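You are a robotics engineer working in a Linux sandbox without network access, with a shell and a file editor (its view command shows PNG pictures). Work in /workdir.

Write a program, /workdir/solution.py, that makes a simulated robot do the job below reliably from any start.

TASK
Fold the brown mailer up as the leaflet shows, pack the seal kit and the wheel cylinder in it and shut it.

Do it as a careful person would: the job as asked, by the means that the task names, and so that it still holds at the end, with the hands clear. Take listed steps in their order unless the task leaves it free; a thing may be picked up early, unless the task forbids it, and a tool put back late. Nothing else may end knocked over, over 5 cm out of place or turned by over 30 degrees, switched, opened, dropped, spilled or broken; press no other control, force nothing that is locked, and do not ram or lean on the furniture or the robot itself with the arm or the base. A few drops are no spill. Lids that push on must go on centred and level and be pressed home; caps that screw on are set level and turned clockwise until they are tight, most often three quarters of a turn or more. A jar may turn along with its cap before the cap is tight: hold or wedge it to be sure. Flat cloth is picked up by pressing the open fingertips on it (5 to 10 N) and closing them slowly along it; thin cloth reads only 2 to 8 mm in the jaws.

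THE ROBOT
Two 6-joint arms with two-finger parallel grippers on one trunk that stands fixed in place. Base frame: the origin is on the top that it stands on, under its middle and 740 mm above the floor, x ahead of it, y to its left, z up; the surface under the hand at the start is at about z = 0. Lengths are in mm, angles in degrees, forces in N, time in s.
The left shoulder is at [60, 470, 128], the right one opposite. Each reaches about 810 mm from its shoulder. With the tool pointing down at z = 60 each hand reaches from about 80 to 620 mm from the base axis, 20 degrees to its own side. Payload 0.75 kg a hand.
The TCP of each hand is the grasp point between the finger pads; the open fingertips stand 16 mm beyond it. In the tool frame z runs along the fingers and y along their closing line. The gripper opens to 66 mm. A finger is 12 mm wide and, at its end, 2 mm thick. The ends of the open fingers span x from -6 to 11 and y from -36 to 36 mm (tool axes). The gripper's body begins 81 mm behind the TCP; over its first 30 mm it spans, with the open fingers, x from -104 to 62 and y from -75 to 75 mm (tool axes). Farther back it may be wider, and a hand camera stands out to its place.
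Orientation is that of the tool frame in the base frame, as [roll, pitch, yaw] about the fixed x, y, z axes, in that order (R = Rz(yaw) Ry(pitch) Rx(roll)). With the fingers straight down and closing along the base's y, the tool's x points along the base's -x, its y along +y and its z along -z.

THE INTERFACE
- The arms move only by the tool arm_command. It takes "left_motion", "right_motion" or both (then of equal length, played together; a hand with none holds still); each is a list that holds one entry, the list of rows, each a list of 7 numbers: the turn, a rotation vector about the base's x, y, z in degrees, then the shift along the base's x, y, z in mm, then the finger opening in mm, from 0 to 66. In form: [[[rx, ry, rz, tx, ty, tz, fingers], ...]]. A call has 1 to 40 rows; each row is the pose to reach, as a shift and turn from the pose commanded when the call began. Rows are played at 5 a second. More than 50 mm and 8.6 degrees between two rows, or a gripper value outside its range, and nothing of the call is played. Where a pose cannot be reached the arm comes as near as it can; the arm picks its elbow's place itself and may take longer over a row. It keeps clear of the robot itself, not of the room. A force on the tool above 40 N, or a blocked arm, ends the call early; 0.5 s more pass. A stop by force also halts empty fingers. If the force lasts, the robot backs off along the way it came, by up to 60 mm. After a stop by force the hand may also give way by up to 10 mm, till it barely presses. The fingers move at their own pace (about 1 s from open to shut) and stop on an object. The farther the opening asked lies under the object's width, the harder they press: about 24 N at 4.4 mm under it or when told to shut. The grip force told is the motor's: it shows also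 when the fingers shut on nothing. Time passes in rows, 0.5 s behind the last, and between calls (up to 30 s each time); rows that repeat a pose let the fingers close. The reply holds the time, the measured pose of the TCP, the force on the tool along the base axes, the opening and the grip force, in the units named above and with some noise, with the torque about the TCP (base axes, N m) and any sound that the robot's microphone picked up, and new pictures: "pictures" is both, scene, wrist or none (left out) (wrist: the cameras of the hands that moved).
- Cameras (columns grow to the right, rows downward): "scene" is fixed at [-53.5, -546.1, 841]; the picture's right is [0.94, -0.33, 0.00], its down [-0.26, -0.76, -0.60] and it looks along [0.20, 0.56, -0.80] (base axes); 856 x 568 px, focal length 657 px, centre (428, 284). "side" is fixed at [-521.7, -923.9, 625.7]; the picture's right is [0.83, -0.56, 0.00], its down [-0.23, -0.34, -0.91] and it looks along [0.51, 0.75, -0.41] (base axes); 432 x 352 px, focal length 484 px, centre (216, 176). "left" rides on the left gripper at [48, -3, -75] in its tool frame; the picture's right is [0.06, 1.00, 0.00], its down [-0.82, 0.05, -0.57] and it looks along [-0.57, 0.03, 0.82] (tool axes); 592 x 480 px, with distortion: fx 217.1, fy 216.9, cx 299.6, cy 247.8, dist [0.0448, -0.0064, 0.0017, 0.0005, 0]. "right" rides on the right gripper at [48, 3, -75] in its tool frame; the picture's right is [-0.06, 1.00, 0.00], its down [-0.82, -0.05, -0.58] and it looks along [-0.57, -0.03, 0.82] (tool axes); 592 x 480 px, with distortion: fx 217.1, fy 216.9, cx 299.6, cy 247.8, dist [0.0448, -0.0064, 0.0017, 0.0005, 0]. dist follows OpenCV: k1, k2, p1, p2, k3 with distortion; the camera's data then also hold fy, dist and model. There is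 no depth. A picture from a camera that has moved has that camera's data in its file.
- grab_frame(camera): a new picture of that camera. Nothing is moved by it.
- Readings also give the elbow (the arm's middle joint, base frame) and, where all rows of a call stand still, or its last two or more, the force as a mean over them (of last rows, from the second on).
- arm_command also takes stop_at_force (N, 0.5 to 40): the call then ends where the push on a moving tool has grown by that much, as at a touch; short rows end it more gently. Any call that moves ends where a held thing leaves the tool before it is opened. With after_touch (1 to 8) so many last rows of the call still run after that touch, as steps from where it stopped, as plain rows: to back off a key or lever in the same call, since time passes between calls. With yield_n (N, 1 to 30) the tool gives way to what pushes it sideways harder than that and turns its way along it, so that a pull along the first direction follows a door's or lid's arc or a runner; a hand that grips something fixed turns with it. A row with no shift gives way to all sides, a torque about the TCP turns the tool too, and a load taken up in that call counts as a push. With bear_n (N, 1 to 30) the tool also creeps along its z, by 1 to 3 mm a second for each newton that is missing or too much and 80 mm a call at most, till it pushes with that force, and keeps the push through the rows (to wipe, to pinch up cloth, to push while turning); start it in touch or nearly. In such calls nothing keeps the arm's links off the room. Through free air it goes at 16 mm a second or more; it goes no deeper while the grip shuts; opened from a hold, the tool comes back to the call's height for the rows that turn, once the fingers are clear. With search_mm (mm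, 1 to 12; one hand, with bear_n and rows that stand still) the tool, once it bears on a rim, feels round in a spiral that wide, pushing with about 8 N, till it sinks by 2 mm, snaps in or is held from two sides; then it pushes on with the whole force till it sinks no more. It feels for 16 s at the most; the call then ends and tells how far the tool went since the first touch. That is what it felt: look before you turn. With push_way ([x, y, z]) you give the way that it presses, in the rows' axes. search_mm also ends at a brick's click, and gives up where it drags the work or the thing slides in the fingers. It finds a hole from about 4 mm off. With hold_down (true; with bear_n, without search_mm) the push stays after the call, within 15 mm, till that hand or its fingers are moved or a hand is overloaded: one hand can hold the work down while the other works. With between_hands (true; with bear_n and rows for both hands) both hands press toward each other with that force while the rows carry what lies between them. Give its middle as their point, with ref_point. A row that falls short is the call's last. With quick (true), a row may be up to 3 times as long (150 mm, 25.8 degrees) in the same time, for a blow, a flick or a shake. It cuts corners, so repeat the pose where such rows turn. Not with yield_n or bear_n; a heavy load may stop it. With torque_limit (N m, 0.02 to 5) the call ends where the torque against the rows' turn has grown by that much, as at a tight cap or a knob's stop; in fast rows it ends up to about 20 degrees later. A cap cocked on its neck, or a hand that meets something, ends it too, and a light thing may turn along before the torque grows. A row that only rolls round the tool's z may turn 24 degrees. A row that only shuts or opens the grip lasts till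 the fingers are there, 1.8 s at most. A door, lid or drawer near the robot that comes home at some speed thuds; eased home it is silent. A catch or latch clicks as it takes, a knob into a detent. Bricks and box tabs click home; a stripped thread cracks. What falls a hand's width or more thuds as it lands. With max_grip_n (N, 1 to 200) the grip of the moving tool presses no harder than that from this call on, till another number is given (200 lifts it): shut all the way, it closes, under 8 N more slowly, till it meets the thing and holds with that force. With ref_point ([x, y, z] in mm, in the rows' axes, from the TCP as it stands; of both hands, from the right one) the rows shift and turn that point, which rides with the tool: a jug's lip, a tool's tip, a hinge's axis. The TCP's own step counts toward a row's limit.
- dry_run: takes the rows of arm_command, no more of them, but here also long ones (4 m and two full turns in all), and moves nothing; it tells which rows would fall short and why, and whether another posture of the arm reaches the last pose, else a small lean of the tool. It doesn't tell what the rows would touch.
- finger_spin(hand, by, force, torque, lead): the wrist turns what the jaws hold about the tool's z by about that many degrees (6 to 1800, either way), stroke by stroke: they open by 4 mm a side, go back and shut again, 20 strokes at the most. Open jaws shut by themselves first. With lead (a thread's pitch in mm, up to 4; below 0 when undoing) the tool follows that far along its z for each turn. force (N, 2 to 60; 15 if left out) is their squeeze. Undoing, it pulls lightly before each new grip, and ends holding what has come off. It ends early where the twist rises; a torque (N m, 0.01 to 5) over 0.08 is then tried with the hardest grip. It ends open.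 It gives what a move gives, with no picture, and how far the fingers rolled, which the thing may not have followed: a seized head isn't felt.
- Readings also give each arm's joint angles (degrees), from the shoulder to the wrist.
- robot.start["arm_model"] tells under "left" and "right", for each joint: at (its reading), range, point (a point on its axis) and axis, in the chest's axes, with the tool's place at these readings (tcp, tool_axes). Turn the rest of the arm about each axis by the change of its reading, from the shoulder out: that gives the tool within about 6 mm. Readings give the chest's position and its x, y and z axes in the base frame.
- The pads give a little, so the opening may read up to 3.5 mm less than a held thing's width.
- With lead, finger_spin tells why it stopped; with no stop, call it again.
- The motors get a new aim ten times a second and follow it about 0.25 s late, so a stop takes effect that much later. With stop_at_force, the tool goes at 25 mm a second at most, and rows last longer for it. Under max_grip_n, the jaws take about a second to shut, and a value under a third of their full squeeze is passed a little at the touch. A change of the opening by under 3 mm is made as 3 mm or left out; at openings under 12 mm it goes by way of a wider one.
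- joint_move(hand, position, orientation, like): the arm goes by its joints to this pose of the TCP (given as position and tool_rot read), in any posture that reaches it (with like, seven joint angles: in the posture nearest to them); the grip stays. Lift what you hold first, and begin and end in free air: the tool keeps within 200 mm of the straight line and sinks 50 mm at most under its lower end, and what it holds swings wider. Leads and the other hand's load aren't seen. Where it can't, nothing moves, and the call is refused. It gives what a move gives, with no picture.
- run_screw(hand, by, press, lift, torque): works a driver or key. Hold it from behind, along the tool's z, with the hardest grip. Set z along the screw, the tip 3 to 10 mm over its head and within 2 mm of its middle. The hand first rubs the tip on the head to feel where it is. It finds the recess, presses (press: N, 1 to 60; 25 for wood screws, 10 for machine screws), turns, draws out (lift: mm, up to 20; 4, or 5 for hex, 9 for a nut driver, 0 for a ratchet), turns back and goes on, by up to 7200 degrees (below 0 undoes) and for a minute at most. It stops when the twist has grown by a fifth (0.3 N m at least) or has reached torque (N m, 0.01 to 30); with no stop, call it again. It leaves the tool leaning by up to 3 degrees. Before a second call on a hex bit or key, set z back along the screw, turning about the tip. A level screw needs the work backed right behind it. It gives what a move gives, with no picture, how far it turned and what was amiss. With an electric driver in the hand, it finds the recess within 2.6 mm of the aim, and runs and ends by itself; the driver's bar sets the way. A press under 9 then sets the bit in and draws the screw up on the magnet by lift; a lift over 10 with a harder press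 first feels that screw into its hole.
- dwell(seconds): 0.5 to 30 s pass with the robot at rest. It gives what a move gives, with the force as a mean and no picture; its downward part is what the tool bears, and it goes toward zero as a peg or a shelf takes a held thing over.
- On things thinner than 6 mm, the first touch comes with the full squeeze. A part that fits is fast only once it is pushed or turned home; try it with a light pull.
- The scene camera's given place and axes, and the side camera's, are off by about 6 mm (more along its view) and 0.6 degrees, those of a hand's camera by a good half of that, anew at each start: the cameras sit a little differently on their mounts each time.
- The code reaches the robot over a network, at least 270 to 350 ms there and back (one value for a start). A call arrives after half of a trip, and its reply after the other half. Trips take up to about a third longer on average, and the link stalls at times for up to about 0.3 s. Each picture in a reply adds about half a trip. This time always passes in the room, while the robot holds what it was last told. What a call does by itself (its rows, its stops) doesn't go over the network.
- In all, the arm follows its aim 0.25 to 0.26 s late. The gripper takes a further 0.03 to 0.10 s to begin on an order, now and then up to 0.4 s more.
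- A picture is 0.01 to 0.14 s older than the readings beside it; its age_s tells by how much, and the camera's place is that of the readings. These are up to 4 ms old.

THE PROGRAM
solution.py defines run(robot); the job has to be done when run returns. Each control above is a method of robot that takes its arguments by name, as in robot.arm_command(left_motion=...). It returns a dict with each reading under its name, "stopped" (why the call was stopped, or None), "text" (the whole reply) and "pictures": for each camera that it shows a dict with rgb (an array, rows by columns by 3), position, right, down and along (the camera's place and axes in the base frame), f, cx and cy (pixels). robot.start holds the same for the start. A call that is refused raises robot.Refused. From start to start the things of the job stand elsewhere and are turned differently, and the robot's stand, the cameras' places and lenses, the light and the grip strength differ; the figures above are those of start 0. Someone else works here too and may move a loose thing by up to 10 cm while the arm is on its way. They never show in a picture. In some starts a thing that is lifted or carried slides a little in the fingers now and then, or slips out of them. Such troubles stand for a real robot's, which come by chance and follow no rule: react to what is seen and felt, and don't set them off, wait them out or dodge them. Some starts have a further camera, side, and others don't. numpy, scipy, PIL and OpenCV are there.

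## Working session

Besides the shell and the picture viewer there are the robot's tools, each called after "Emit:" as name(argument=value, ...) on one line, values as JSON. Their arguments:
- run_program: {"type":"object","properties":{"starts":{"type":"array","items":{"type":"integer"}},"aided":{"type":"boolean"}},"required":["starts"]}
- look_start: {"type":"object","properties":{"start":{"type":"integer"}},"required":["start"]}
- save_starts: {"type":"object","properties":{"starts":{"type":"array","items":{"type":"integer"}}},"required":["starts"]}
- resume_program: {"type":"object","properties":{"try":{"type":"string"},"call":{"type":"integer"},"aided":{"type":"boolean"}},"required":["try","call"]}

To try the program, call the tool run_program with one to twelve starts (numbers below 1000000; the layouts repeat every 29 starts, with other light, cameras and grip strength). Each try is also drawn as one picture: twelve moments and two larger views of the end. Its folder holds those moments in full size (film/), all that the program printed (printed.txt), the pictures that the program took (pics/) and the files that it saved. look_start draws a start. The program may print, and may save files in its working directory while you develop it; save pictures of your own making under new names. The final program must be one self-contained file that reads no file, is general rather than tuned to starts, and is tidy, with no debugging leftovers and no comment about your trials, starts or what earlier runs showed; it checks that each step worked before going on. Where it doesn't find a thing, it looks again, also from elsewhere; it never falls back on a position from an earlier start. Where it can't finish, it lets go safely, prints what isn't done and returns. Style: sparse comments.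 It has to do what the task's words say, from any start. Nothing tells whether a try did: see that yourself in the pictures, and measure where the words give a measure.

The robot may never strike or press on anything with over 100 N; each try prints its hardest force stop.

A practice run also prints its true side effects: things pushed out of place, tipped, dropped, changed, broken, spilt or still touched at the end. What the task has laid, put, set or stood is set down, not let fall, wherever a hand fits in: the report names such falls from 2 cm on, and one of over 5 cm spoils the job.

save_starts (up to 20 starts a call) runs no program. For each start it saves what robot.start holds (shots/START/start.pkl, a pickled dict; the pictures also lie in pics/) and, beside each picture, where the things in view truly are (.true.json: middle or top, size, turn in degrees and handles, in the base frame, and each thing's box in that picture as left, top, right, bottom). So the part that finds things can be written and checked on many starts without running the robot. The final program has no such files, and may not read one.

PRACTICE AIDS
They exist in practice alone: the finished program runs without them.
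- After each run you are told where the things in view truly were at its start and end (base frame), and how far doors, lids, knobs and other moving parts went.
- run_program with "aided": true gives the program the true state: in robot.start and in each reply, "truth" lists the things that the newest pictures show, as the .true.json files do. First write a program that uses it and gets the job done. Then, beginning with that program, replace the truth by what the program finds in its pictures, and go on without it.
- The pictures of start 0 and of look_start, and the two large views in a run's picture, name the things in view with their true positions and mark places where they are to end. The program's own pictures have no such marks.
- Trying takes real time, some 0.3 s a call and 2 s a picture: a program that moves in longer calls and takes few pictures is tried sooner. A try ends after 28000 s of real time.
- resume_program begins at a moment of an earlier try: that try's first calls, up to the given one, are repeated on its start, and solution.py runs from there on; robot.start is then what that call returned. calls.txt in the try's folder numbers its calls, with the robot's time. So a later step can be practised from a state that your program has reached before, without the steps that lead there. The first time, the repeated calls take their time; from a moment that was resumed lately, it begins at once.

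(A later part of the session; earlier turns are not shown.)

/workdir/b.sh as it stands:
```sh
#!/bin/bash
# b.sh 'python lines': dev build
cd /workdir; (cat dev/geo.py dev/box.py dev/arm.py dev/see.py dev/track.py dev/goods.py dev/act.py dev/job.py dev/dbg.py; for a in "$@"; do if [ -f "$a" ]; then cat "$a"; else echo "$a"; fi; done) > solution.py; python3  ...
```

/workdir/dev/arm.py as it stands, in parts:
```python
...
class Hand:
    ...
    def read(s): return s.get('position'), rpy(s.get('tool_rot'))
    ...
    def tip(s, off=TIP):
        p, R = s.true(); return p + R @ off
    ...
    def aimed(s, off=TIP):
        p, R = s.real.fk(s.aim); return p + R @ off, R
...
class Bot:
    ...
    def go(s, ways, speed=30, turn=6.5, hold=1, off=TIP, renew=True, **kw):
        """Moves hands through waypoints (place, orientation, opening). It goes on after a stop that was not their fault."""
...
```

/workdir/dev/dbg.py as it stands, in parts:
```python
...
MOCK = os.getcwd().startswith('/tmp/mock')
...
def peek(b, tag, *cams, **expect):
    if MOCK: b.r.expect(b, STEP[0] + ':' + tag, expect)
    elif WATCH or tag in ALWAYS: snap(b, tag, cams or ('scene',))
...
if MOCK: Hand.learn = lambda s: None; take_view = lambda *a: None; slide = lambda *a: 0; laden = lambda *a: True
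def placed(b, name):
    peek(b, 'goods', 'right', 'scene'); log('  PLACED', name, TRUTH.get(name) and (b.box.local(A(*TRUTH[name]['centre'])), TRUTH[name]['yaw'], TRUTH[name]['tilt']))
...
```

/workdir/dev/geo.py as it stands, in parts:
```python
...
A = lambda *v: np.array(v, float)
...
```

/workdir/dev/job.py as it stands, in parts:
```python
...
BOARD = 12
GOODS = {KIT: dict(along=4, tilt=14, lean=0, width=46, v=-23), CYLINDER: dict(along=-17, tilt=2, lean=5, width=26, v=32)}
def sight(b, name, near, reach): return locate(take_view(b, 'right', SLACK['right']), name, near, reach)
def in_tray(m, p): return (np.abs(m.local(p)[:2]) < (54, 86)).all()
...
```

```bash
cd /workdir; cat dev/see.py dev/track.py
```

```text
def survey():
    """Points along the panels' edges with their outward normals, a map of the flat blank, and which crease moves which panel."""
    rim, chart, moves = [], np.full((500, 500), -1, np.int16), np.eye(len(PANELS), dtype=bool)
    for k, (parent, _, _, shape) in enumerate(PANELS.values()):
        shape = np.array(shape, float); cv2.fillPoly(chart, [np.int32((shape + CHART) * 16)], k, shift=4)
        sense = np.sign(cv2.contourArea(np.float32(shape), True))
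        for a, b in zip(shape, np.roll(shape, -1, 0)):
            length = np.linalg.norm(b - a); t = (b - a) / length; n = int(length / 6.5)
            rim += [(k, *(a + t * length * (i + .5) / n), t[1] * sense, -t[0] * sense) for i in range(n)]
        if parent: moves[:, k] |= moves[:, list(PANELS).index(parent)]
    rim = np.array(rim); return rim[:, 0].astype(int), rim[:, 1:3], rim[:, 3:], chart, moves
CHART = A(170, 250)
RIM_PANEL, RIM_AT, RIM_OUT, PANEL_MAP, MOVES = survey()
CREASE_AT = np.array([(*p[1], 1.5) for p in PANELS.values()])
CREASE_WAY = np.array([(p[2][1], -p[2][0], 0) for p in PANELS.values()], float)
def twists(axes, points):
    """Shift and turn, per degree, of turns about axes through points."""
    return np.radians(np.c_[np.cross(points, axes), axes])
def free_twists(R, p): return np.r_[np.c_[R.T, np.zeros((3, 3))], twists(R.T, p)]
class Guess:
    """Unknowns, with what is expected of them."""
    def __init__(s, mean, doubt):
        s.mean = np.array(mean, float); s.x = s.mean.copy(); s.doubt = np.zeros_like(s.x) + doubt; s.left = s.doubt.copy()
def layout(place, bends):
    """The frames of all panels."""
    m = Mailer(); m.p, m.yaw, m.angle = A(*place[:2], 0), place[2], dict(zip(PANELS, bends))
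    return [np.array(k) for k in zip(*m.frames().values())]
class View:
    """A picture without distortion. rig holds the errors of joints, foot and mount, own what is left of them in this picture."""
    def __init__(s, c, rig, hand, hidden, slack):
        U, _, V = np.linalg.svd(np.array([c['right'], c['down'], c['along']], float).T); R, p = U @ V, np.array(c['position'], float)
        s.K = np.array([[c['f'], 0, c['cx']], [0, c.get('fy', c['f']), c['cy']], [0, 0, 1.]]); s.rgb = np.asarray(c['rgb'])
        s.mask = np.zeros(s.rgb.shape[:2], np.uint8)
        if 'dist' in c:
            flat = cv2.undistort(np.dstack([s.rgb, s.mask + 255]), s.K, np.array(c['dist'], float)); s.rgb, s.mask = flat[..., :3].copy(), cv2.dilate(np.uint8(flat[..., 3] < 255), None)
        s.rig, s.hand, s.hidden, s.own = rig, hand, hidden, Guess(np.zeros(6), np.repeat(slack, 3))
        if hand: s.q = hand.q(); p0, R0 = hand.kin.fk(s.q); R, p = R0.T @ R, (p - p0) @ R0
        s.mount = R, p; s.update()
        light = cv2.GaussianBlur(np.log(s.rgb.astype(np.float32) + 10), (0, 0), .6)
        for hull in hidden: s.cover(hull)
        s.img = np.dstack([light.mean(2), 2.5 * (light[..., 0] - light[..., 2]), np.full_like(light[..., 0], .5)]); s.img[s.mask > 0] = np.nan
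    def update(s):
        R, p = s.mount; R, p = rotv(s.rig.x[15:]) @ R, p + s.rig.x[12:15]; Rt, pivot, joints = np.eye(3), A(200, 100, 0), np.zeros((12, 6))
        if s.hand:
            pt, Rt, J, at = s.hand.kin.warped(s.rig.x).fk(s.q, True); R, p, pivot, joints = Rt @ R, pt + Rt @ p, pt + Rt @ TIP, np.r_[twists(J[3:].T, at), free_twists(np.eye(3), at[0])]
        Q = rotv(s.own.x[3:]); s.R, s.p = Q @ R, Q @ (p - pivot) + pivot + s.own.x[:3]
        s.twists = np.r_[joints, free_twists(Rt, s.p), free_twists(np.eye(3), pivot)]; s.M = s.R @ s.K.T
    def pixel(s, P):
        Q = (P - s.p) @ s.M; return np.where(Q[..., 2:] > 8, Q[..., :2] / np.maximum(Q[..., 2:], 8), -99)
    def rays(s, q): return np.concatenate([q, np.ones_like(q[..., :1])], -1) @ np.linalg.inv(s.M)
    def at(s, q): return cv2.remap(s.img, np.float32(q), None, cv2.INTER_LINEAR, borderValue=(np.nan,) * 3)
    def cover(s, hull):
        Q = (hull - s.p) @ s.M; a, b = Q[Q[:, 2] > 8][:, None], Q[Q[:, 2] <= 8][None]
        Q = np.r_[a[:, 0], (a + (b - a) * (a[..., 2:] - 8) / (a[..., 2:] - b[..., 2:])).reshape(-1, 3)]
        if len(Q): cv2.fillConvexPoly(s.mask, cv2.convexHull(np.int32(Q[:, :2] / Q[:, 2:])), 1)
    def cast(s, F, rays):
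        """The panel that each ray meets first (or -1), and how far along."""
        eye = np.einsum('kji,kj->ki', F[0], s.p - F[1]); D = rays @ F[0]
        far = ((3 * (eye[:, 2] > 1.5) - eye[:, 2])[:, None] / (D[..., 2] + 1e-9))
        u, v = (np.clip(eye[:, i, None] + far * D[..., i] + CHART[i] + .5, 0, 499).astype(int) for i in (0, 1))
        far = np.where((PANEL_MAP[v, u] == np.arange(len(eye))[:, None]) & (far > 0), far, np.inf); first = far.min(0)
        return np.where(first < np.inf, far.argmin(0), -1), first
    def edges(s, F, panels=None):
        """The edges that face the camera: panel, place, way across the line of sight, and whether anything but card lies behind."""
        side = ((s.p - F[1]) * F[0][:, :, 2]).sum(1) > 1.5; i = slice(None) if panels is None else panels[RIM_PANEL]; k = RIM_PANEL[i]; R = F[0][k]
        P = np.einsum('nij,nj->ni', R, np.c_[RIM_AT[i], 3 * side[k]]) + F[1][k]; out = np.einsum('nij,nj->ni', R[:, :, :2], RIM_OUT[i]); ray = P - s.p
        across = unit(np.cross(ray, np.cross(out, R[:, :, 2]))); slant = (across * out).sum(1); across *= np.sign(slant)[:, None]
        hit, far = (x.reshape(2, -1) for x in s.cast(F, np.r_[ray - 2.5 * out, ray + 5 * across]))
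        flush = (hit[1] >= 0) & (np.abs((F[0][hit[1], :, 2] * R[:, :, 2]).sum(1)) > .9) & (side[hit[1]] == side[k])
        keep = (hit[0] == k) & (np.abs(slant) > .15) & ~flush & ((far[1] - 1) * np.linalg.norm(ray, axis=1) > -9)
        return k[keep], P[keep], across[keep], hit[1][keep] < 0
    def learn(s, F=None):
        """Rates each pixel as card by its colour, from where card is expected, or else as brighter and browner than the table."""
        q = grid(range(2, s.img.shape[1], 6), range(2, s.img.shape[0], 6)); c = s.at(q[None])[0]; rays = s.rays(q); seen = np.isfinite(c[:, 0])
        spot = s.p - rays * (s.p[2] / np.minimum(rays[:, 2:], -1e-3)); near = seen & (np.linalg.norm(spot[:, :2] - (230, 50), axis=1) < (700 if s.hand else 430)) & (spot[:, 0] > -40)
        img = np.nan_to_num(s.img[..., :2])
        if near.sum() < 50: return
        if F is None:
            tone = np.percentile(c[near, 1], 60); wood = near & (c[:, 1] > tone - .4); d = img - np.percentile(c[wood, :2], 40, axis=0)
            s.img[..., 2] = np.clip(d[..., 0] * 1.6 + d[..., 1] * 1., 0, 1) * (d[..., 1] > -.4); return
        card = seen & (s.cast(F, rays)[0] >= 0); cell = np.clip((img - (2.3, -1)) * (16, 14), 0, 63).astype(np.uint8); cells = cell[np.int32(q[:, 1]), np.int32(q[:, 0])].astype(int) @ (64, 1)
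        count = lambda pick: cv2.GaussianBlur(np.float32(np.bincount(cells[pick], minlength=4096).reshape(64, 64)), (0, 0), 1.)
        yes, no = count(card), count(near & ~card); s.img[..., 2] = ((yes + .01) / (yes + no + .03))[cell[..., 0], cell[..., 1]]
def edginess(inner, outer, open_):
    """How well two colours fit an edge of card, from 0 to 1."""
    step = np.minimum(np.hypot(inner[..., 0] - outer[..., 0], inner[..., 1] - outer[..., 1]) / .3, 1)
    return step * inner[..., 2] * np.where(open_, 1 - outer[..., 2], .5)
def place_search(views, place, bends, reach, step, about):
    """Tries shifts and turns all round a place. Returns the best."""
    n = np.ceil(np.divide(reach, step)); H = grid(*(np.arange(-k, k + 1) * d for k, d in zip(n[[0, 0, 1]], A(*step)[[0, 0, 1]]))); F = layout(place, bends); score = 0
    turns, which = np.unique(H[:, 2], return_inverse=True); Q = np.array([Rz(a) for a in turns]); shift = (H * (1, 1, 0) + about)[:, None]
    for v in views:
        _, P, across, open_ = (x[::2] for x in v.edges(F)); gap = np.maximum(.7 * step[0], 1.5 * np.linalg.norm(P - v.p, axis=1, keepdims=True) / v.K[0, 0])
        if not len(P): continue
        inner, outer = (v.at(v.pixel(((P + k * gap * across - about) @ Q.transpose(0, 2, 1))[which] + shift)) for k in (-1, 1))
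        score = score + np.nansum(edginess(inner, outer, open_) - .12, 1)
    h = H[np.argmax(score - 2 * ((H / A(*reach)[[0, 0, 1]]) ** 2).sum(1))]
    return A(*(Rz(h[2]) @ (A(*place[:2], 0) - about) + about + h * (1, 1, 0))[:2], place[2] + h[2])
def match(v, F, reach):
    """Looks for each edge within reach (mm) of where it should be. Keeps in the view: panel, point, normal, offset along it, weight."""
    k, P, across, open_ = v.edges(F); q = v.pixel(P); seen = np.isfinite(v.at(q[None])[0, :, 0]) if len(P) else np.zeros(0, bool)
    k, P, across, open_, q = (x[seen] for x in (k, P, across, open_, q)); v.found = None
    if len(P) < 3: return
    tangent = v.pixel(P + unit(np.cross(across, P - v.p))) - q; n = unit(tangent[:, ::-1] * (1, -1)); scale = ((v.pixel(P + across) - q) * n).sum(1); n *= np.sign(scale)[:, None]
    scale = np.clip(np.abs(scale), .7, 2); tap = .5 * np.maximum(scale, 1); t = np.arange(-2 * reach - 8, 2 * reach + 9.)
    line = q[:, None] + (n * tap[:, None])[:, None] * t[:, None]; c = sum(v.at(line + d * unit(tangent)[:, None] * scale[:, None, None]) for d in (-2, 0, 2)) / 3
    slope = np.hypot(*(c[:, 2:, :2] - c[:, :-2, :2]).transpose(2, 0, 1) * A(1, .5)[:, None, None]); slope = (slope[:, 5:-7] + 2 * slope[:, 6:-6] + slope[:, 7:-5]) / 4
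    wide = (c[:, :-4] + c[:, 2:-2] + c[:, 4:]) / 3; fit = edginess(wide[:, :-12], wide[:, 12:], open_[:, None])
    peak = (slope[:, 1:-1] >= slope[:, :-2]) & (slope[:, 1:-1] > slope[:, 2:]); off = t[8:-8] * tap[:, None]
    rate = np.nan_to_num(fit * peak * np.sqrt(np.minimum(slope[:, 1:-1] / .25, 1))); best = (rate * np.exp(-.6 * (off / scale[:, None] / reach) ** 2)).argmax(1); i = np.arange(len(P))
    a, b, c = (slope[i, best + d] for d in range(3)); off = off[i, best] + np.nan_to_num(tap * .5 * (a - c) / np.minimum(a - 2 * b + c, -1e-6))
    v.found = dict(k=k, at=np.einsum('nji,nj->ni', F[0][k], P - F[1][k]), n=n, goal=(q * n).sum(1) + off, w=np.clip(rate[i, best] / .3 - .15, 0, 1), scale=scale,
                   clear=np.isfinite(fit[:, fit.shape[1] // 2]), open=open_)
def solve(views, bends, tol, rounds=3):
    """Robust least squares for all unknowns that the views hang on. tol is the misfit, in mm, from which a point counts less."""
    views = [v for v in views if v.found]; blocks = list(dict.fromkeys([bends] + [g for v in views for g in (v.place, v.rig, v.own)]))
    ends = np.cumsum([len(g.x) for g in blocks]); cols = {g: np.arange(e - len(g.x), e) for g, e in zip(blocks, ends)}
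    for _ in range(rounds):
        H = np.diag(np.concatenate([g.doubt ** -2. for g in blocks])); rhs = H @ np.concatenate([g.mean - g.x for g in blocks]); frames = {}
        for v in views:
            F = frames[v.place] = frames.get(v.place) or layout(v.place.x, bends.x); f = v.found; k = f['k']
            P = np.einsum('nij,nj->ni', F[0][k], f['at']) + F[1][k]; q = v.pixel(P); along = (q * f['n']).sum(1)
            g = (f['n'] @ v.M[:, :2].T - along[:, None] * v.M[:, 2]) / np.maximum((P - v.p) @ v.M[:, 2:], 8) / f['scale'][:, None]; g = np.c_[g, np.cross(P, g)]
            creases = twists(np.einsum('kij,kj->ki', F[0], CREASE_WAY), np.einsum('kij,kj->ki', F[0], CREASE_AT) + F[1])
            J = np.c_[g @ creases.T * MOVES[:, k].T, g @ free_twists(np.eye(3), F[1][0])[[0, 1, 5]].T, -g @ v.twists.T]
            f['miss'] = miss = (f['goal'] - along) / f['scale']; w = f['w'] / (1 + (miss / tol) ** 2) ** 2 / tol ** 2
            c = np.concatenate([cols[x] for x in (bends, v.place, v.rig, v.own)]); H[np.ix_(c, c)] += J.T @ (J * w[:, None]); rhs[c] += J.T @ (w * miss)
        C = np.linalg.inv(H); d = C @ rhs
        for g in blocks: g.x = g.x + d[cols[g]]; g.left = np.sqrt(np.diag(C))[cols[g]]
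        for v in views: v.update()
    return C, cols
def refine(views, bends, reaches):
    for reach in reaches:
        for v in views: match(v, layout(v.place.x, bends.x), reach)
        solve(views, bends, max(reach / 2.5, .9))
def support(views, panels=None):
    """How many of the edge points in view were found where they belong, and how many were in view."""
    good = seen = 0
    for f in (v.found for v in views if v.found):
        pick = f['clear'] & (True if panels is None else panels[f['k']]); hit = (f['w'] > .25) & (np.abs(f['miss']) < 1.6)
        good += int((pick & hit).sum()); seen += int((pick & (hit | f['open'])).sum())
    return good, seen
FINGER = np.array([(x, y, z) for z, xs, ys in ((17.5, (-7, 11), (-1.5, 4)), (-36, (-24, 24), (1, 29)), (-53, (-30, 30), (2, 35)), (-75, (-30, 30), (2, 35))) for x in xs for y in ys], float)
HAND_BODY = [((-38, 30), (-80, 80), (-110, -70)), ((25, 66), (-14, 14), (-100, -68)), ((-120, 38), (-36, 36), (-155, -90)), ((-38, 38), (-38, 38), (-235, -105))]
def rod(a, b, r): return np.vstack([p + r * grid(*[(-1, 1)] * 3) for p in (a, b)])
def bulk(h, own):
    """Convex shapes round a hand and its arm. Its own camera sees only the fingers."""
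    p, R, _, at = h.real.fk(h.q(), True); shape = FINGER + (0 if own else 3) * np.sign(FINGER - FINGER.mean(0))
    parts = [(shape + (0, h.width() / 2, 0)) * (1, k, 1) for k in (-1, 1)]
    if not own: parts += [grid(*part) for part in HAND_BODY]
    return [x @ R.T + p for x in parts] + ([] if own else [rod(at[4], at[2], 36), rod(at[2], at[1], 36), rod(at[1], at[0] * (1, 1, 0), 55)])
POLE = [rod(A(0, 0, 40), A(0, 0, 50), 42), rod(A(-5, 0, 90), A(-100, 0, 650), 20)]
def find_flat(v, guess, reach):
    """Fits the flat blank to one picture, whose camera may be some degrees off. Tells whether it fits."""
    flat = Guess(np.zeros(len(PANELS)), 1e-3); rig, slack = v.rig, v.own.doubt; v.rig = Guess(rig.x, 1e-3); v.own.doubt = np.repeat((8., 3.), 3); x = guess; v.learn()
    for span, step in ([(reach, (25, 10))] if reach[0] > 50 else []) + [((40, 12), (8, 3))]: x = place_search([v], x, flat.x, span, step, A(*x[:2], 0) + Rz(x[2]) @ A(50, 0, 0))
    v.place = Guess(x, (20, 20, 6)); refine([v], flat, (14, 9)); v.learn(layout(v.place.x, flat.x)); refine([v], flat, (6, 4, 3))
    good, seen = support([v]); v.rig, v.own.doubt = rig, slack
    return good > max(45, .7 * seen)
def calibrate(views, place):
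    """Finds the errors of joints and camera mounts from pictures that were each fitted to the flat blank."""
    flat = Guess(np.zeros(len(PANELS)), 1e-3)
    for v in views: v.place = place; v.found['w'] = v.found['w'] * (np.abs(v.found['miss']) < 2); v.own.x = np.zeros(6); v.update()
    for tol in (30, 8, 3, 1): solve(views, flat, tol, 2)
    return flat
def take_view(b, name, slack):
    hand = {'left': b.L, 'right': b.R}.get(name); hidden = POLE + [x for h in (b.L, b.R) for x in bulk(h, h is hand)]
    return View(b.call('grab_frame', camera=name)['pictures'][name], b.rigs[name], hand, hidden, slack)
ARM_DOUBT = A(3, 3, 3, 3, 3, 3, 2, 2.5, 2, .45, .6, .1, 3, 3, 3, .4, .4, .4)
SCENE_DOUBT = np.r_[np.full(12, 1e-3), 8, 8, 8, .6, .6, .6]
SLACK = dict(scene=(1., .15), left=(1., .3), right=(1., .3))
SEATED = dict(outer=90, top=80, inner=99.5, fear=89.5, bear=89.5)
LIMITS = [dict(outer=(-15, 96), front=(-5, 106), back=(-5, 106), lid=(-45, 101)).get(k.rstrip('LR'), (-75, 125)) for k in PANELS]
def stride(j):
    """The turn of a crease that moves the farthest edge by 6 mm."""
    return min(7, 340 / ((RIM_AT[MOVES[j, RIM_PANEL]] - CREASE_AT[j, :2]) @ list(PANELS.values())[j][2]).max())
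def rate(views, place, bends):
    """How well a shape fits the pictures, less how unlikely it is."""
    F = layout(place, bends.x); total = -3 * np.log1p(((bends.x - bends.mean) / bends.doubt) ** 2).sum()
    for v in views:
        _, P, across, open_ = v.edges(F)
        if not len(P): continue
        inner, outer, *line = v.at(v.pixel(P + A(-3.2, 3.2, -1.6, 0, 1.6)[:, None, None] * across))
        step = np.minimum(np.hypot(*(inner - outer)[:, :2].T) / .3, 1) * np.minimum(1, np.where(open_, 2 - 2 * outer[:, 2], 1))
        groove = np.clip((np.minimum(inner[:, 0], outer[:, 0]) - np.min(line, 0)[:, 0]) / .2, 0, 1) * ~open_
        total += np.nansum((.85 * step + .4 * groove) * np.minimum(1, 2 * inner[:, 2]) - np.where(open_, .38, .3))
    return total
def bend_search(views, place, bends, j, lo, hi):
    """Tries the angles of one crease. Returns how much the fit has gained."""
    def score(a): bends.x[j] = a; return rate(views, place, bends)
    angles = [bends.x[j], *np.arange(max(lo, LIMITS[j][0]), min(hi, LIMITS[j][1]), stride(j))]; scores = [score(a) for a in angles]
    bends.x[j] = angles[np.argmax(scores)]; return max(scores) - scores[0]
def fit(views, x, bends, before):
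    """Fits pose and creases, from near the right place. Creases that may have moved are tried from their former angle to past the one expected."""
    for reach, step in (((28, 9), (7, 3)), ((6, 3), (3, 1.5))): x = place_search(views, x, bends.x, reach, step, A(*x[:2], 0))
    for v in views: v.learn(layout(x, bends.x))
    for j in np.flatnonzero(bends.doubt > 4.5): bend_search(views, x, bends, j, min(before[j], bends.x[j]) - 1.5 * bends.doubt[j], max(before[j], bends.x[j]) + 1.5 * bends.doubt[j])
    place, mean = Guess(x, (8, 8, 3)), bends.mean
    for v in views: v.place = place
    for _ in range(2):
        bends.mean = np.where(np.abs(bends.x - mean) > 2 * bends.doubt, bends.x, mean); refine(views, bends, (6, 4))
        for v in views: v.learn(layout(place.x, bends.x))
        refine(views, bends, (3,)); gain = 0
        for j in np.flatnonzero(bends.doubt > 1):
            good, seen = support(views, MOVES[j])
            if seen - good > max(4, .35 * seen): gain += bend_search(views, place.x, bends, j, bends.x[j] - 35, bends.x[j] + 35)
        if gain < 1.5: break
    else: refine(views, bends, (5, 3))
    good, seen = support(views); bends.mean = mean
    return rate(views, place.x, bends), good / (seen + 10), place.x, bends.x
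def look(b, doubt=12, place=None, was=None, others=(), **expect):
    """Updates the mailer from all cameras. expect gives the creases that were bent, others further shapes that it may have, place where it was slid to."""
    m = b.box; views = [take_view(b, name, slack) for name, slack in SLACK.items()]; before = A(*m.angle.values())
    fixed = {k + end: a for end in b.seated for k, a in SEATED.items()}; now = A(*m.p[:2], m.yaw); found = []
    shapes = [A(*{**m.angle, **expect, **k, **fixed}.values()) for k in ({}, *others)]
    spread = [.1 if k in fixed or k == 'base' else doubt if k in expect and k[:3] != 'top' else 3 for k in PANELS]; reaches = [None, ((60, 21), (10, 3)), ((150, 50), (15, 6))]
    if place is not None: now = was * .15 + place * .85; reaches[0] = (20 + .3 * np.linalg.norm((place - was)[:2]), 6 + .3 * abs(place[2] - was[2])), (8, 3)
    for reach in reaches:
        for k, shape in enumerate(shapes):
            for v in views: v.own.x = np.zeros(6); v.update(); v.learn(None if reach else layout(now, shape))
            x = place_search(views, now, shape, *reach, A(*now[:2], 0)) if reach else now
            bends = Guess(shape, spread); score, *rest = fit(views, x, bends, shape if k else before); found.append((score - 3 * (k > 0), *rest))
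        _, share, x, angles = max(found, key=lambda k: k[0])
        if share > .68: break
    log('  seen %.2f' % share, len(found))
    if share <= .4: m.angle.update(expect); raise Lost
    m.p, m.yaw = A(*x[:2], 0), x[2]; m.angle.update(zip(PANELS, angles))
    if place is None and (np.linalg.norm((x - now)[:2]) > 35 or abs(x[2] - now[2]) > 12): raise Lost
```

```bash
cd /workdir; sed -i 's/CYLINDER: dict(along=-17, tilt=2,/CYLINDER: dict(along=-17, tilt=-3,/' dev/job.py; ./b.sh; ls resume.pkl 2>&1; time SUM=1 ./mock.py 6 2>&1 | tail -40; cat /tmp/onlypack.py
```

```text
ls: cannot access 'resume.pkl': No such file or directory
FAILED pack
mock ok
flips lwp 6; flips lfix 20(rail/polefoot); back_over lway 2(tip/tuck); back_over hh 20(rail/block); front_over lfix 11(block/pole); ear_b2R hh 12(cam/rail); ear_fR rwp 4; side_overR hh 14(cam/rail); ear_b2L hh 18(rail/cam); side_overL hh 15(rail/cam)
turn1 r l11:-2; back_up l l2:-4,l14:-4,l24:-2,l27:1,l10:3; back_over l l14:-15,l24:-1; turn2 r l11:3; front_up r l11:0; hold_left r l11:-4; ear_b1R r l11:-8,g22:4; ear_fR r g22:0; back_uprightR r l11:-12
left [  -4.  -59.   62.  -61.   16. -152.] [136.  41. 163. 139. 106. 157.] maxstep [11.  9.  8. 20. 10. 17.]
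right [  44.  -26.   36.  -56.   14. -132.] [ 81.  49. 138. 127. 104. 133.] maxstep [ 5.  9. 20. 14. 12. 13.]
def setup(b):
    m = b.box; peek(b, 'x'); m.p, m.yaw = A(268, 56, 0), 0.; m.angle.update(front=89, back=89, lid=-13, tuck=16, **{k + e: a for e in 'LR' for k, a in SEATED.items()})
    b.go({b.L: b.L.swing(m.at(-40, 230, 190), m.aim(-90, 20, 0), 0), b.R: b.R.swing(m.at(-60, -20, 140), m.aim(136, 12, -198), 66)})
    b.r.worst = {}
STEPS = [STEPS[0], (setup, '', {}), (pack, '', {})]
_sink = sink
def sink(b, h, z):
    b.go({h: [(A(*h.aimed()[0][:2], 14 if h.tip()[1] < -100 else 6),)]}); peek(b, 'sunk')
real	0m32.719s
user	0m32.723s
sys	0m0.165s
```

```bash
cd /workdir; ls /tmp/mock*; sed -n '/== pack/,$p' /tmp/mock*/log.txt | head -60; cat mock.py | head -80
```

```text
/tmp/mock2.py

/tmp/mock:
001_start_scene.pkl
007_pre_left.pkl
007_pre_right.pkl
008_outer26_pre_right.pkl
008_pre_left.pkl
011_eararc15_right.pkl
013_eararc30_right.pkl
014_arc20_left.pkl
014_arc8_right.pkl
014_arc_right.pkl
015_arc20_left.pkl
015_eararc45_right.pkl
015_outer26_2_right.pkl
016_arc16_right.pkl
016_arc40_left.pkl
016_rel_right.pkl
017_arc40_left.pkl
017_eararc60_right.pkl
017_outer26_5_right.pkl
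018_arc24_right.pkl
018_arc60_left.pkl
019_arc60_left.pkl
019_fold45_scene.pkl
019_fold_right.pkl
019_outer26_12_right.pkl
020_rel_left.pkl
020_rel_right.pkl
021_back45_scene.pkl
021_back_right.pkl
021_rel_left.pkl
022_pad15_pre_right.pkl
023_fold30_right.pkl
023_fold70_scene.pkl
023_fold_right.pkl
024_fold30_scene.pkl
024_fold70_scene.pkl
024_under_scene.pkl
025_back70_scene.pkl
025_back_right.pkl
026_back30_right.pkl
026_back70_scene.pkl
026_fold70_scene.pkl
027_fold90_scene.pkl
027_fold_right.pkl
028_back70_scene.pkl
028_fold90_scene.pkl
029_back90_scene.pkl
029_back_right.pkl
029_fold45_right.pkl
029_pad15_2_right.pkl
030_back90_scene.pkl
030_fold45_scene.pkl
031_fold110_scene.pkl
031_fold90_scene.pkl
031_later_right.pkl
031_pad15_5_right.pkl
032_back45_right.pkl
032_fold110_scene.pkl
033_back110_scene.pkl
033_back90_scene.pkl
033_pad15_12_right.pkl
034_back110_scene.pkl
034_later_right.pkl
035_fold130_scene.pkl
036_fold110_scene.pkl
036_fold130_scene.pkl
036_pad35_pre_right.pkl
037_back130_scene.pkl
038_back110_scene.pkl
038_back130_scene.pkl
039_fold150_scene.pkl
040_fold150_scene.pkl
041_back150_scene.pkl
041_fold130_scene.pkl
041_sidearc10_right.pkl
042_back150_scene.pkl
043_back130_scene.pkl
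043_fold175_scene.pkl
043_pad35_2_right.pkl
043_sidearc20_right.pkl
044_fold170_scene.pkl
045_back175_scene.pkl
045_pad35_5_right.pkl
045_sidearc30_right.pkl
046_back170_scene.pkl
046_fold150_scene.pkl
047_pad35_12_right.pkl
047_sidearc45_right.pkl
048_back150_scene.pkl
050_end50_pre_right.pkl
051_fold170_scene.pkl
053_back170_scene.pkl
057_end50_2_right.pkl
059_end50_5_right.pkl
061_end50_12_right.pkl
064_narrow25_pre_right.pkl
071_narrow25_2_right.pkl
073_narrow25_5_right.pkl
075_narrow25_12_right.pkl
log.txt
state_back_ear.pkl
state_back_in.pkl
state_back_over.pkl
state_back_up.pkl
state_back_uprightR.pkl
state_close.pkl
state_cross.pkl
state_drag.pkl
state_ear_b.pkl
state_ear_b1.pkl
state_ear_b1L.pkl
state_ear_b1R.pkl
state_ear_b2.pkl
state_ear_b2L.pkl
state_ear_b2R.pkl
state_ear_f.pkl
state_ear_fL.pkl
state_ear_fR.pkl
state_exp.pkl
state_flip_left.pkl
state_flips.pkl
state_front_in.pkl
state_front_over.pkl
state_front_up.pkl
state_front_uprightR.pkl
state_front_wall.pkl
state_grip_wallL.pkl
state_grip_wallR.pkl
state_hold_left.pkl
state_hold_right.pkl
state_law.pkl
state_leave.pkl
state_lid_backR.pkl
state_lift_tuck.pkl
state_looseL.pkl
state_looseR.pkl
state_negative.pkl
state_note.pkl
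state_pack.pkl
state_pull_lid.pkl
state_rehold.pkl
state_reholdR.pkl
state_seat.pkl
state_seatL.pkl
state_seatR.pkl
state_setup.pkl
state_side_in.pkl
state_side_inL.pkl
state_side_inR.pkl
state_side_over.pkl
state_side_overL.pkl
state_side_overR.pkl
state_side_up.pkl
state_side_upL.pkl
state_side_upR.pkl
state_start.pkl
state_study.pkl
state_swap.pkl
state_test.pkl
state_trials.pkl
state_tuck.pkl
state_tuck_down.pkl
state_turn1.pkl
state_turn2.pkl
state_unset.pkl
state_upright.pkl
state_wingL.pkl
state_wingR.pkl
state_wing_back.pkl
state_wing_backR.pkl
trace.pkl

/tmp/mock0:
log.txt
state_pack.pkl
state_setup.pkl
state_start.pkl

/tmp/mock1:
log.txt
state_pack.pkl
state_setup.pkl
state_start.pkl

/tmp/mock10:
log.txt
state_pack.pkl
state_setup.pkl
state_start.pkl

/tmp/mock11:
log.txt
state_pack.pkl
state_setup.pkl
state_start.pkl

/tmp/mock12:
log.txt
state_pack.pkl
state_setup.pkl
state_start.pkl

/tmp/mock13:
log.txt
state_pack.pkl
state_setup.pkl
state_start.pkl

/tmp/mock14:
log.txt
state_pack.pkl
state_setup.pkl
state_start.pkl

/tmp/mock15:
log.txt
state_pack.pkl
state_setup.pkl
state_start.pkl

/tmp/mock16:
log.txt
state_pack.pkl
state_setup.pkl
state_start.pkl

/tmp/mock17:
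log.txt
state_pack.pkl
state_setup.pkl
state_start.pkl

/tmp/mock18:
log.txt
state_pack.pkl
state_setup.pkl
state_start.pkl

/tmp/mock19:
log.txt
state_pack.pkl
state_setup.pkl
state_start.pkl

/tmp/mock2:
log.txt
state_pack.pkl
state_setup.pkl
state_start.pkl

/tmp/mock20:
log.txt
state_pack.pkl
state_setup.pkl
state_start.pkl

/tmp/mock21:
log.txt
state_pack.pkl
state_setup.pkl
state_start.pkl

/tmp/mock22:
log.txt
state_pack.pkl
state_setup.pkl
state_start.pkl

/tmp/mock23:
log.txt
state_pack.pkl
state_setup.pkl
state_start.pkl

/tmp/mock24:
log.txt
state_pack.pkl
state_setup.pkl
state_start.pkl

/tmp/mock25:
log.txt
state_pack.pkl
state_setup.pkl
state_start.pkl

/tmp/mock26:
log.txt
state_pack.pkl
state_setup.pkl
state_start.pkl

/tmp/mock27:
log.txt
state_pack.pkl
state_setup.pkl
state_start.pkl

/tmp/mock28:
log.txt
state_pack.pkl
state_setup.pkl
state_start.pkl

/tmp/mock3:
log.txt
state_pack.pkl
state_setup.pkl
state_start.pkl

/tmp/mock4:
log.txt
state_pack.pkl
state_setup.pkl
state_start.pkl

/tmp/mock5:
log.txt
state_pack.pkl
state_setup.pkl
state_start.pkl

/tmp/mock6:
log.txt
state_pack.pkl
state_setup.pkl
state_start.pkl

/tmp/mock7:
log.txt
state_pack.pkl
state_setup.pkl
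state_start.pkl

/tmp/mock8:
log.txt
state_pack.pkl
state_setup.pkl
state_start.pkl

/tmp/mock9:
log.txt
state_pack.pkl
state_setup.pkl
state_start.pkl

/tmp/mocka:
log.txt
state_back_over.pkl
state_back_up.pkl
state_back_uprightR.pkl
state_close.pkl
state_cross.pkl
state_ear_b1L.pkl
state_ear_b1R.pkl
state_ear_b2L.pkl
state_ear_b2R.pkl
state_ear_fL.pkl
state_ear_fR.pkl
state_flip_left.pkl
state_flips.pkl
state_front_over.pkl
state_front_up.pkl
state_front_uprightR.pkl
state_hold_left.pkl
state_hold_right.pkl
state_leave.pkl
state_pack.pkl
state_side_overL.pkl
state_side_overR.pkl
state_side_upL.pkl
state_side_upR.pkl
state_start.pkl
state_tuck_down.pkl
state_turn1.pkl
state_turn2.pkl
state_wingL.pkl
state_wingR.pkl
state_wing_backR.pkl

/tmp/mockb:
log.txt
state_back_over.pkl
state_back_up.pkl
state_back_uprightR.pkl
state_close.pkl
state_cross.pkl
state_ear_b1L.pkl
state_ear_b1R.pkl
state_ear_b2L.pkl
state_ear_b2R.pkl
state_ear_fL.pkl
state_ear_fR.pkl
state_flip_left.pkl
state_flips.pkl
state_front_over.pkl
state_front_up.pkl
state_front_uprightR.pkl
state_hold_left.pkl
state_hold_right.pkl
state_leave.pkl
state_pack.pkl
state_side_overL.pkl
state_side_overR.pkl
state_side_upL.pkl
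state_side_upR.pkl
state_start.pkl
state_tuck_down.pkl
state_turn1.pkl
state_turn2.pkl
state_wingL.pkl
state_wingR.pkl
state_wing_backR.pkl
== pack
  seek seal kit [[array([ 134., -272.,   12.]), -115.0]]
  stance 2.9974610765882472 0 0
  sight 115 [[array([ 134., -272.,   12.]), -115.0]]
  sight 72 [[array([ 134., -272.,   12.]), -115.0]]
  sank [ 132.2 -275.8   -4.7] lag 0.0 0.1 [-0.9 -0.4 -0.4]
  sight 72 [[array([ 134., -272.,   12.]), -115.0]]
  sank [ 132.2 -275.9   -4.6] lag 0.1 0.1 [-0.9 -0.4 -0.4]
  sight 72 [[array([ 134., -272.,   12.]), -115.0]]
  sank [ 132.2 -276.    -4.6] lag 0.1 0.2 [-0.9 -0.4 -0.4]
  seek seal kit [[array([ 134., -272.,   12.]), -115.0]]
  stance 2.9974610765882472 0 0
  sight 115 [[array([ 134., -272.,   12.]), -115.0]]
  sight 72 [[array([ 134., -272.,   12.]), -115.0]]
  sank [ 132.1 -276.1   -4.5] lag 0.2 0.2 [-0.9 -0.4 -0.4]
  sight 72 [[array([ 134., -272.,   12.]), -115.0]]
  sank [ 132.1 -276.2   -4.5] lag 0.2 0.3 [-0.9 -0.4 -0.4]
  sight 72 [[array([ 134., -272.,   12.]), -115.0]]
  sank [ 132.1 -276.4   -4.4] lag 0.3 0.3 [-0.9 -0.4 -0.4]
  seek seal kit [[array([ 134., -272.,   12.]), -115.0]]
  stance 2.9974610765882472 0 0
  sight 115 [[array([ 134., -272.,   12.]), -115.0]]
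  sight 72 [[array([ 134., -272.,   12.]), -115.0]]
  sank [ 132.  -276.5   -4.4] lag 0.3 0.4 [-0.9 -0.4 -0.4]
  sight 72 [[array([ 134., -272.,   12.]), -115.0]]
  sank [ 132.  -276.6   -4.3] lag 0.4 0.4 [-0.9 -0.4 -0.4]
  sight 72 [[array([ 134., -272.,   12.]), -115.0]]
  sank [ 131.9 -276.7   -4.3] lag 0.4 0.5 [-0.9 -0.4 -0.4]
  seek seal kit [[array([ 134., -272.,   12.]), -115.0]]
  stance 2.9974610765882472 0 0
  sight 115 [[array([ 134., -272.,   12.]), -115.0]]
  sight 72 [[array([ 134., -272.,   12.]), -115.0]]
  sank [ 131.9 -276.8   -4.2] lag 0.5 0.5 [-0.9 -0.4 -0.4]
  sight 72 [[array([ 134., -272.,   12.]), -115.0]]
  sank [ 131.9 -276.9   -4.1] lag 0.5 0.6 [-0.9 -0.4 -0.4]
  sight 72 [[array([ 134., -272.,   12.]), -115.0]]
  sank [ 131.8 -277.    -4.1] lag 0.6 0.7 [-0.9 -0.4 -0.4]
  seek seal kit [[array([ 134., -272.,   12.]), -115.0]]
  stance 2.9974610765882472 0 0
  sight 115 [[array([ 134., -272.,   12.]), -115.0]]
  sight 72 [[array([ 134., -272.,   12.]), -115.0]]
  sank [ 131.8 -277.1   -4. ] lag 0.7 0.7 [-0.9 -0.4 -0.4]
  sight 72 [[array([ 134., -272.,   12.]), -115.0]]
  sank [ 131.8 -277.2   -4. ] lag 0.7 0.8 [-0.9 -0.4 -0.4]
  sight 72 [[array([ 134., -272.,   12.]), -115.0]]
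  sank [ 131.7 -277.3   -3.9] lag 0.8 0.8 [-0.9 -0.4 -0.4]
  seek seal kit [[array([ 134., -272.,   12.]), -115.0]]
  stance 2.9974610765882472 0 0
  sight 115 [[array([ 134., -272.,   12.]), -115.0]]
  sight 72 [[array([ 134., -272.,   12.]), -115.0]]
  sank [ 131.7 -277.4   -3.9] lag 0.8 0.9 [-0.9 -0.4 -0.4]
  sight 72 [[array([ 134., -272.,   12.]), -115.0]]
  sank [ 131.6 -277.5   -3.8] lag 0.9 0.9 [-0.9 -0.4 -0.4]
  sight 72 [[array([ 134., -272.,   12.]), -115.0]]
  sank [ 131.6 -277.6   -3.8] lag 0.9 1.0 [-0.9 -0.4 -0.4]
  seek seal kit [[array([ 134., -272.,   12.]), -115.0]]
  stance 2.9974610765882472 0 0
  sight 115 [[array([ 134., -272.,   12.]), -115.0]]
  sight 72 [[array([ 134., -272.,   12.]), -115.0]]
  sank [ 131.6 -277.7   -3.7] lag 1.0 1.0 [-0.9 -0.4 -0.4]
#!/usr/bin/env python3
"""mock.py START [draw az el tag...]: run solution.py on ideal kinematics; reports reach and clearances per call"""
import sys,os,pickle,json,glob,numpy as np
sys.path.insert(0,'/workdir/dev');import util
s=int(sys.argv[1]);D='/tmp/mock'+os.environ.get('J','');os.makedirs(D,exist_ok=True);os.chdir(D);ARG=sys.argv[2:]
exec(compile(open('/workdir/solution.py').read(),'solution.py','exec'));exec(open('/workdir/dev/chk.py').read())
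st=pickle.load(open(f'/workdir/shots/{s}/start.pkl','rb'))
TT=[{t['name']:t for f in glob.glob(f'/workdir/shots/{k}/pics/*.true.json') for t in json.load(open(f))['things']} for k in range(29)];T=TT[s]
ROOM=[];HIT={}
for k,t in enumerate(TT):
    if t is T or not os.environ.get('OWN'):
        for c in([leaflet(t['box leaflet'])] if 'box leaflet' in t else [])+goods(t): c.name=c.name[0]+str(k);ROOM.append((c,I3))
IMS=[];SUM={}
if os.environ.get('ST'): STATIONS.update(eval('dict(%s)'%os.environ['ST']))
if os.environ.get('STOP'): STOP=os.environ['STOP']
_log=log
def log(*a):
    _log(*a)
    if a[0]=='UNREACHABLE': k=STEP[0]+' UNR'+a[1][0];SUM[k]=min(SUM.get(k,(0,)),(-a[4],'',''))
class M:
    class Refused(Exception):pass
    def __init__(s):
        s.start=dict(st,truth=list(T.values()));s.s={k:v for k,v in s.start.items() if k not in('pictures','text')};s.worst={};s.first=True
        s.k={h:Kin(st['arm_model'][h],A(0,0,128)) for h in('left','right')};s.q={h:s.k[h].q0 for h in s.k};s.hist={h:[] for h in s.k};s.w={h:66 for h in s.k}
    def place(s,old):
        s.first=False
        for h in s.k: s.k[h]=Kin(old['arm_model'][h],A(0,0,128));s.q[h]=s.k[h].ik(*old[h]['cmd'],old[h]['aim'])[0];s.w[h]=old[h]['grip'];s.qa=None
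        s.s=s.bot.last=old['last']
    def parts(s):
        return {h:hand_parts(s.k[h],s.q[h]-H.lead(s.q[h]),s.w[h]) for h,H in(('left',s.bot.L),('right',s.bot.R))}
    def note(s,k,d):
        if d[0]<s.worst.get(k,(99,))[0]: s.worst[k]=d
    def check(s,moved):
        P=s.parts();s.note('hh',near(P['left'],P['right']))
        import inspect
        if any(f.function=='travel' for f in inspect.stack(0)):
            for h in moved: s.note(h[0]+'way',near(P[h],box_parts(s.bot.box)))
        for h in moved:
            X=[x for x in P[h] if x[0].name!='tip'];s.note(h[0]+'wp',(abs(s.q[h][4])-10,'',''));s.note(h[0]+'fix',near(P[h],[(c,I3) for c in FIX+ARMBASE]));s.note(h[0]+'low',lowest([x for x in X if x[0].name!='finger']))
            for r in ROOM:
                d=near(X[2:],[r],25)[0]
                if d<6 and STEP[0]!='pack': D=HIT.setdefault(STEP[0]+' '+h[0],{});D[r[0].name]=min(D.get(r[0].name,99),round(d))
    def expect(s,b,tag,e):
        m=b.box
        if s.first: t=T['brown mailer'];m.p,m.yaw=A(*t['centre'][:2],0),t['yaw']+90;s.first=False
        if 'pose' in e: x,y,m.yaw=e.pop('pose');m.p=A(x,y,0)
        m.angle.update(e);P=s.parts();B=box_parts(m)
        for h in P: s.note(h[0]+'box',near([x for x in P[h] if x[0].name!='tip'],[x for x in B if x[0].name!='base']))
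        if os.environ.get('SUM'):
            for k,d in s.worst.items():
                if k[1:] not in('box',) and d[0]<dict(h=22,fix=20,wp=8,way=6,low=8,room=10)[k[1:]]: SUM[tag.split(':')[0]+' '+k]=min(SUM.get(tag.split(':')[0]+' '+k,(99,)),d)
            s.worst={};return
        print(tag,*([s.q[h][3:].round() for h in s.q] if os.environ.get('Q') else []),' '.join('%s:%.0f(%s/%s)'%(k,*d) for k,d in s.worst.items() if d[0]<(25 if k=='hh' or 'fix' in k else 1 if d[1]=='finger' else 12)));s.worst={}
        if ARG and any(a in tag for a in ARG[3:]):
            for az in ARG[1].split(','):
                im=draw([((235,190,130),B),((120,150,255),P['left']),((120,230,140),P['right']),((200,200,200),[(c,I3) for c in FIX])],m.yaw+float(az),float(ARG[2]),m.at(20,0,80),520);cv2.putText(im,tag,(3,14),0,.5,(255,0,0));IMS.append(im)
    def arm_command(s,**a):
        hs=[h for h in s.k if h+'_motion' in a];P0={h:s.k[h].fk(s.q[h]) for h in hs};PP=dict(P0)
        for i in range(len(a[hs[0]+'_motion'][0])):
            big=0
            for h in hs:
                r=a[h+'_motion'][0][i];p,R=P0[h][0]+r[3:6],rotv(r[:3])@P0[h][1];pp,RR=PP[h];PP[h]=p,R;big+=np.linalg.norm(p-pp)+np.linalg.norm(logr(R@RR.T))
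                assert np.linalg.norm(p-pp)<50 and np.linalg.norm(logr(R@RR.T))<8.6,('row too long',h,p-pp,logr(R@RR.T))
                s.q[h],e=s.k[h].ik(p,R,s.q[h]);s.hist[h].append(s.q[h]);s.w[h]=59 if r[6]==45 else r[6]
            if big>3: s.check(hs)
        s.s=dict(s.s,stopped=None,text='click')
        for h in hs:
            q=np.zeros(7);q[JOINTS]=qa=s.q[h]-getattr(s.bot,h[0].upper()).lead(s.q[h]);p,R=s.k[h].fk(qa)
            s.s.update({h+'_position':p,h+'_tool_rot':Rot.from_matrix(R).as_euler('xyz',degrees=True),h+'_joint angles':q,h+'_gripper_width':s.w[h]})
        return s.s
    def dwell(s,**a): return s.s
    def joint_move(s,hand,position,orientation):
        s.q[hand]=s.k[hand].ik(A(*position),rpy(orientation),s.q[hand])[0];return s.arm_command(**{hand+"_motion":[[[0,0,0,0,0,0,s.w[hand]]]]})
    def grab_frame(s,camera): return dict(truth=s.start['truth'],pictures={})
m=M()
try: run(m);print('mock ok')
except Exception as e:
    import traceback;tb=traceback.extract_tb(e.__traceback__);L=open('/workdir/solution.py').read().split('\n');print('FAIL',repr(e),[(t.name,t.lineno,L[t.lineno-1].strip()[:90] if 'solution' in t.filename else '') for t in tb[3:6]])
print('; '.join('%s %.0f%s'%(k,d[0],'(%s/%s)'%d[1:] if d[1] else '') for k,d in SUM.items()))
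print('; '.join(k+' '+','.join('%s:%d'%x for x in D.items()) for k,D in HIT.items()))
```

```bash
cd /workdir; python3 - <<'EOF'
import re
p='dev/dbg.py';s=open(p).read()
s=s.replace("def placed(b, name):","if MOCK: sink = lambda b, h, z: (b.go({h: [(A(*h.aimed()[0][:2], 6 if in_tray(b.box, h.tip()) else 14),)]}), peek(b, 'sunk'))\ndef placed(b, name):")
open(p,'w').write(s)
EOF
./b.sh; SUM=1 ./mock.py 6 2>&1 | tail -5
```

```text
mock ok
flips lwp 6; flips lfix 20(rail/polefoot); back_over lway 2(tip/tuck); back_over hh 20(rail/block); front_over lfix 11(block/pole); ear_b2R hh 12(cam/rail); ear_fR rwp 4; side_overR hh 14(cam/rail); ear_b2L hh 18(rail/cam); side_overL hh 15(rail/cam); tuck_down hh 9(block/body)
turn1 r l11:-2; back_up l l2:-4,l14:-4,l24:-2,l27:1,l10:3; back_over l l14:-15,l24:-1; turn2 r l11:3; front_up r l11:0; hold_left r l11:-4; ear_b1R r l11:-8,g22:4; ear_fR r g22:0; back_uprightR r l11:-12; wingR r l4:3
left [  -4.  -59.   62.  -92.   16. -152.] [136.  41. 163. 139. 106. 157.] maxstep [11.  9.  8. 20. 10. 19.]
right [  31.  -26.   20.  -56.   14. -132.] [ 95.  57. 138. 127. 104. 133.] maxstep [ 6. 15. 23. 15. 12. 19.]
```

```bash
cd /workdir; ls -d runs/08[4-9]* runs/090* | sed 's/runs\///' | tr '\n' ' '
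```

```text
084_start13 085_start13 086_start13 087_start13 088_start13 089_start13 090_start16 090_start17 090_start19 090_start20 090_start23 090_start25 090_start26 090_start27 090_start28 090_start30 090_start31 090_start32 
```

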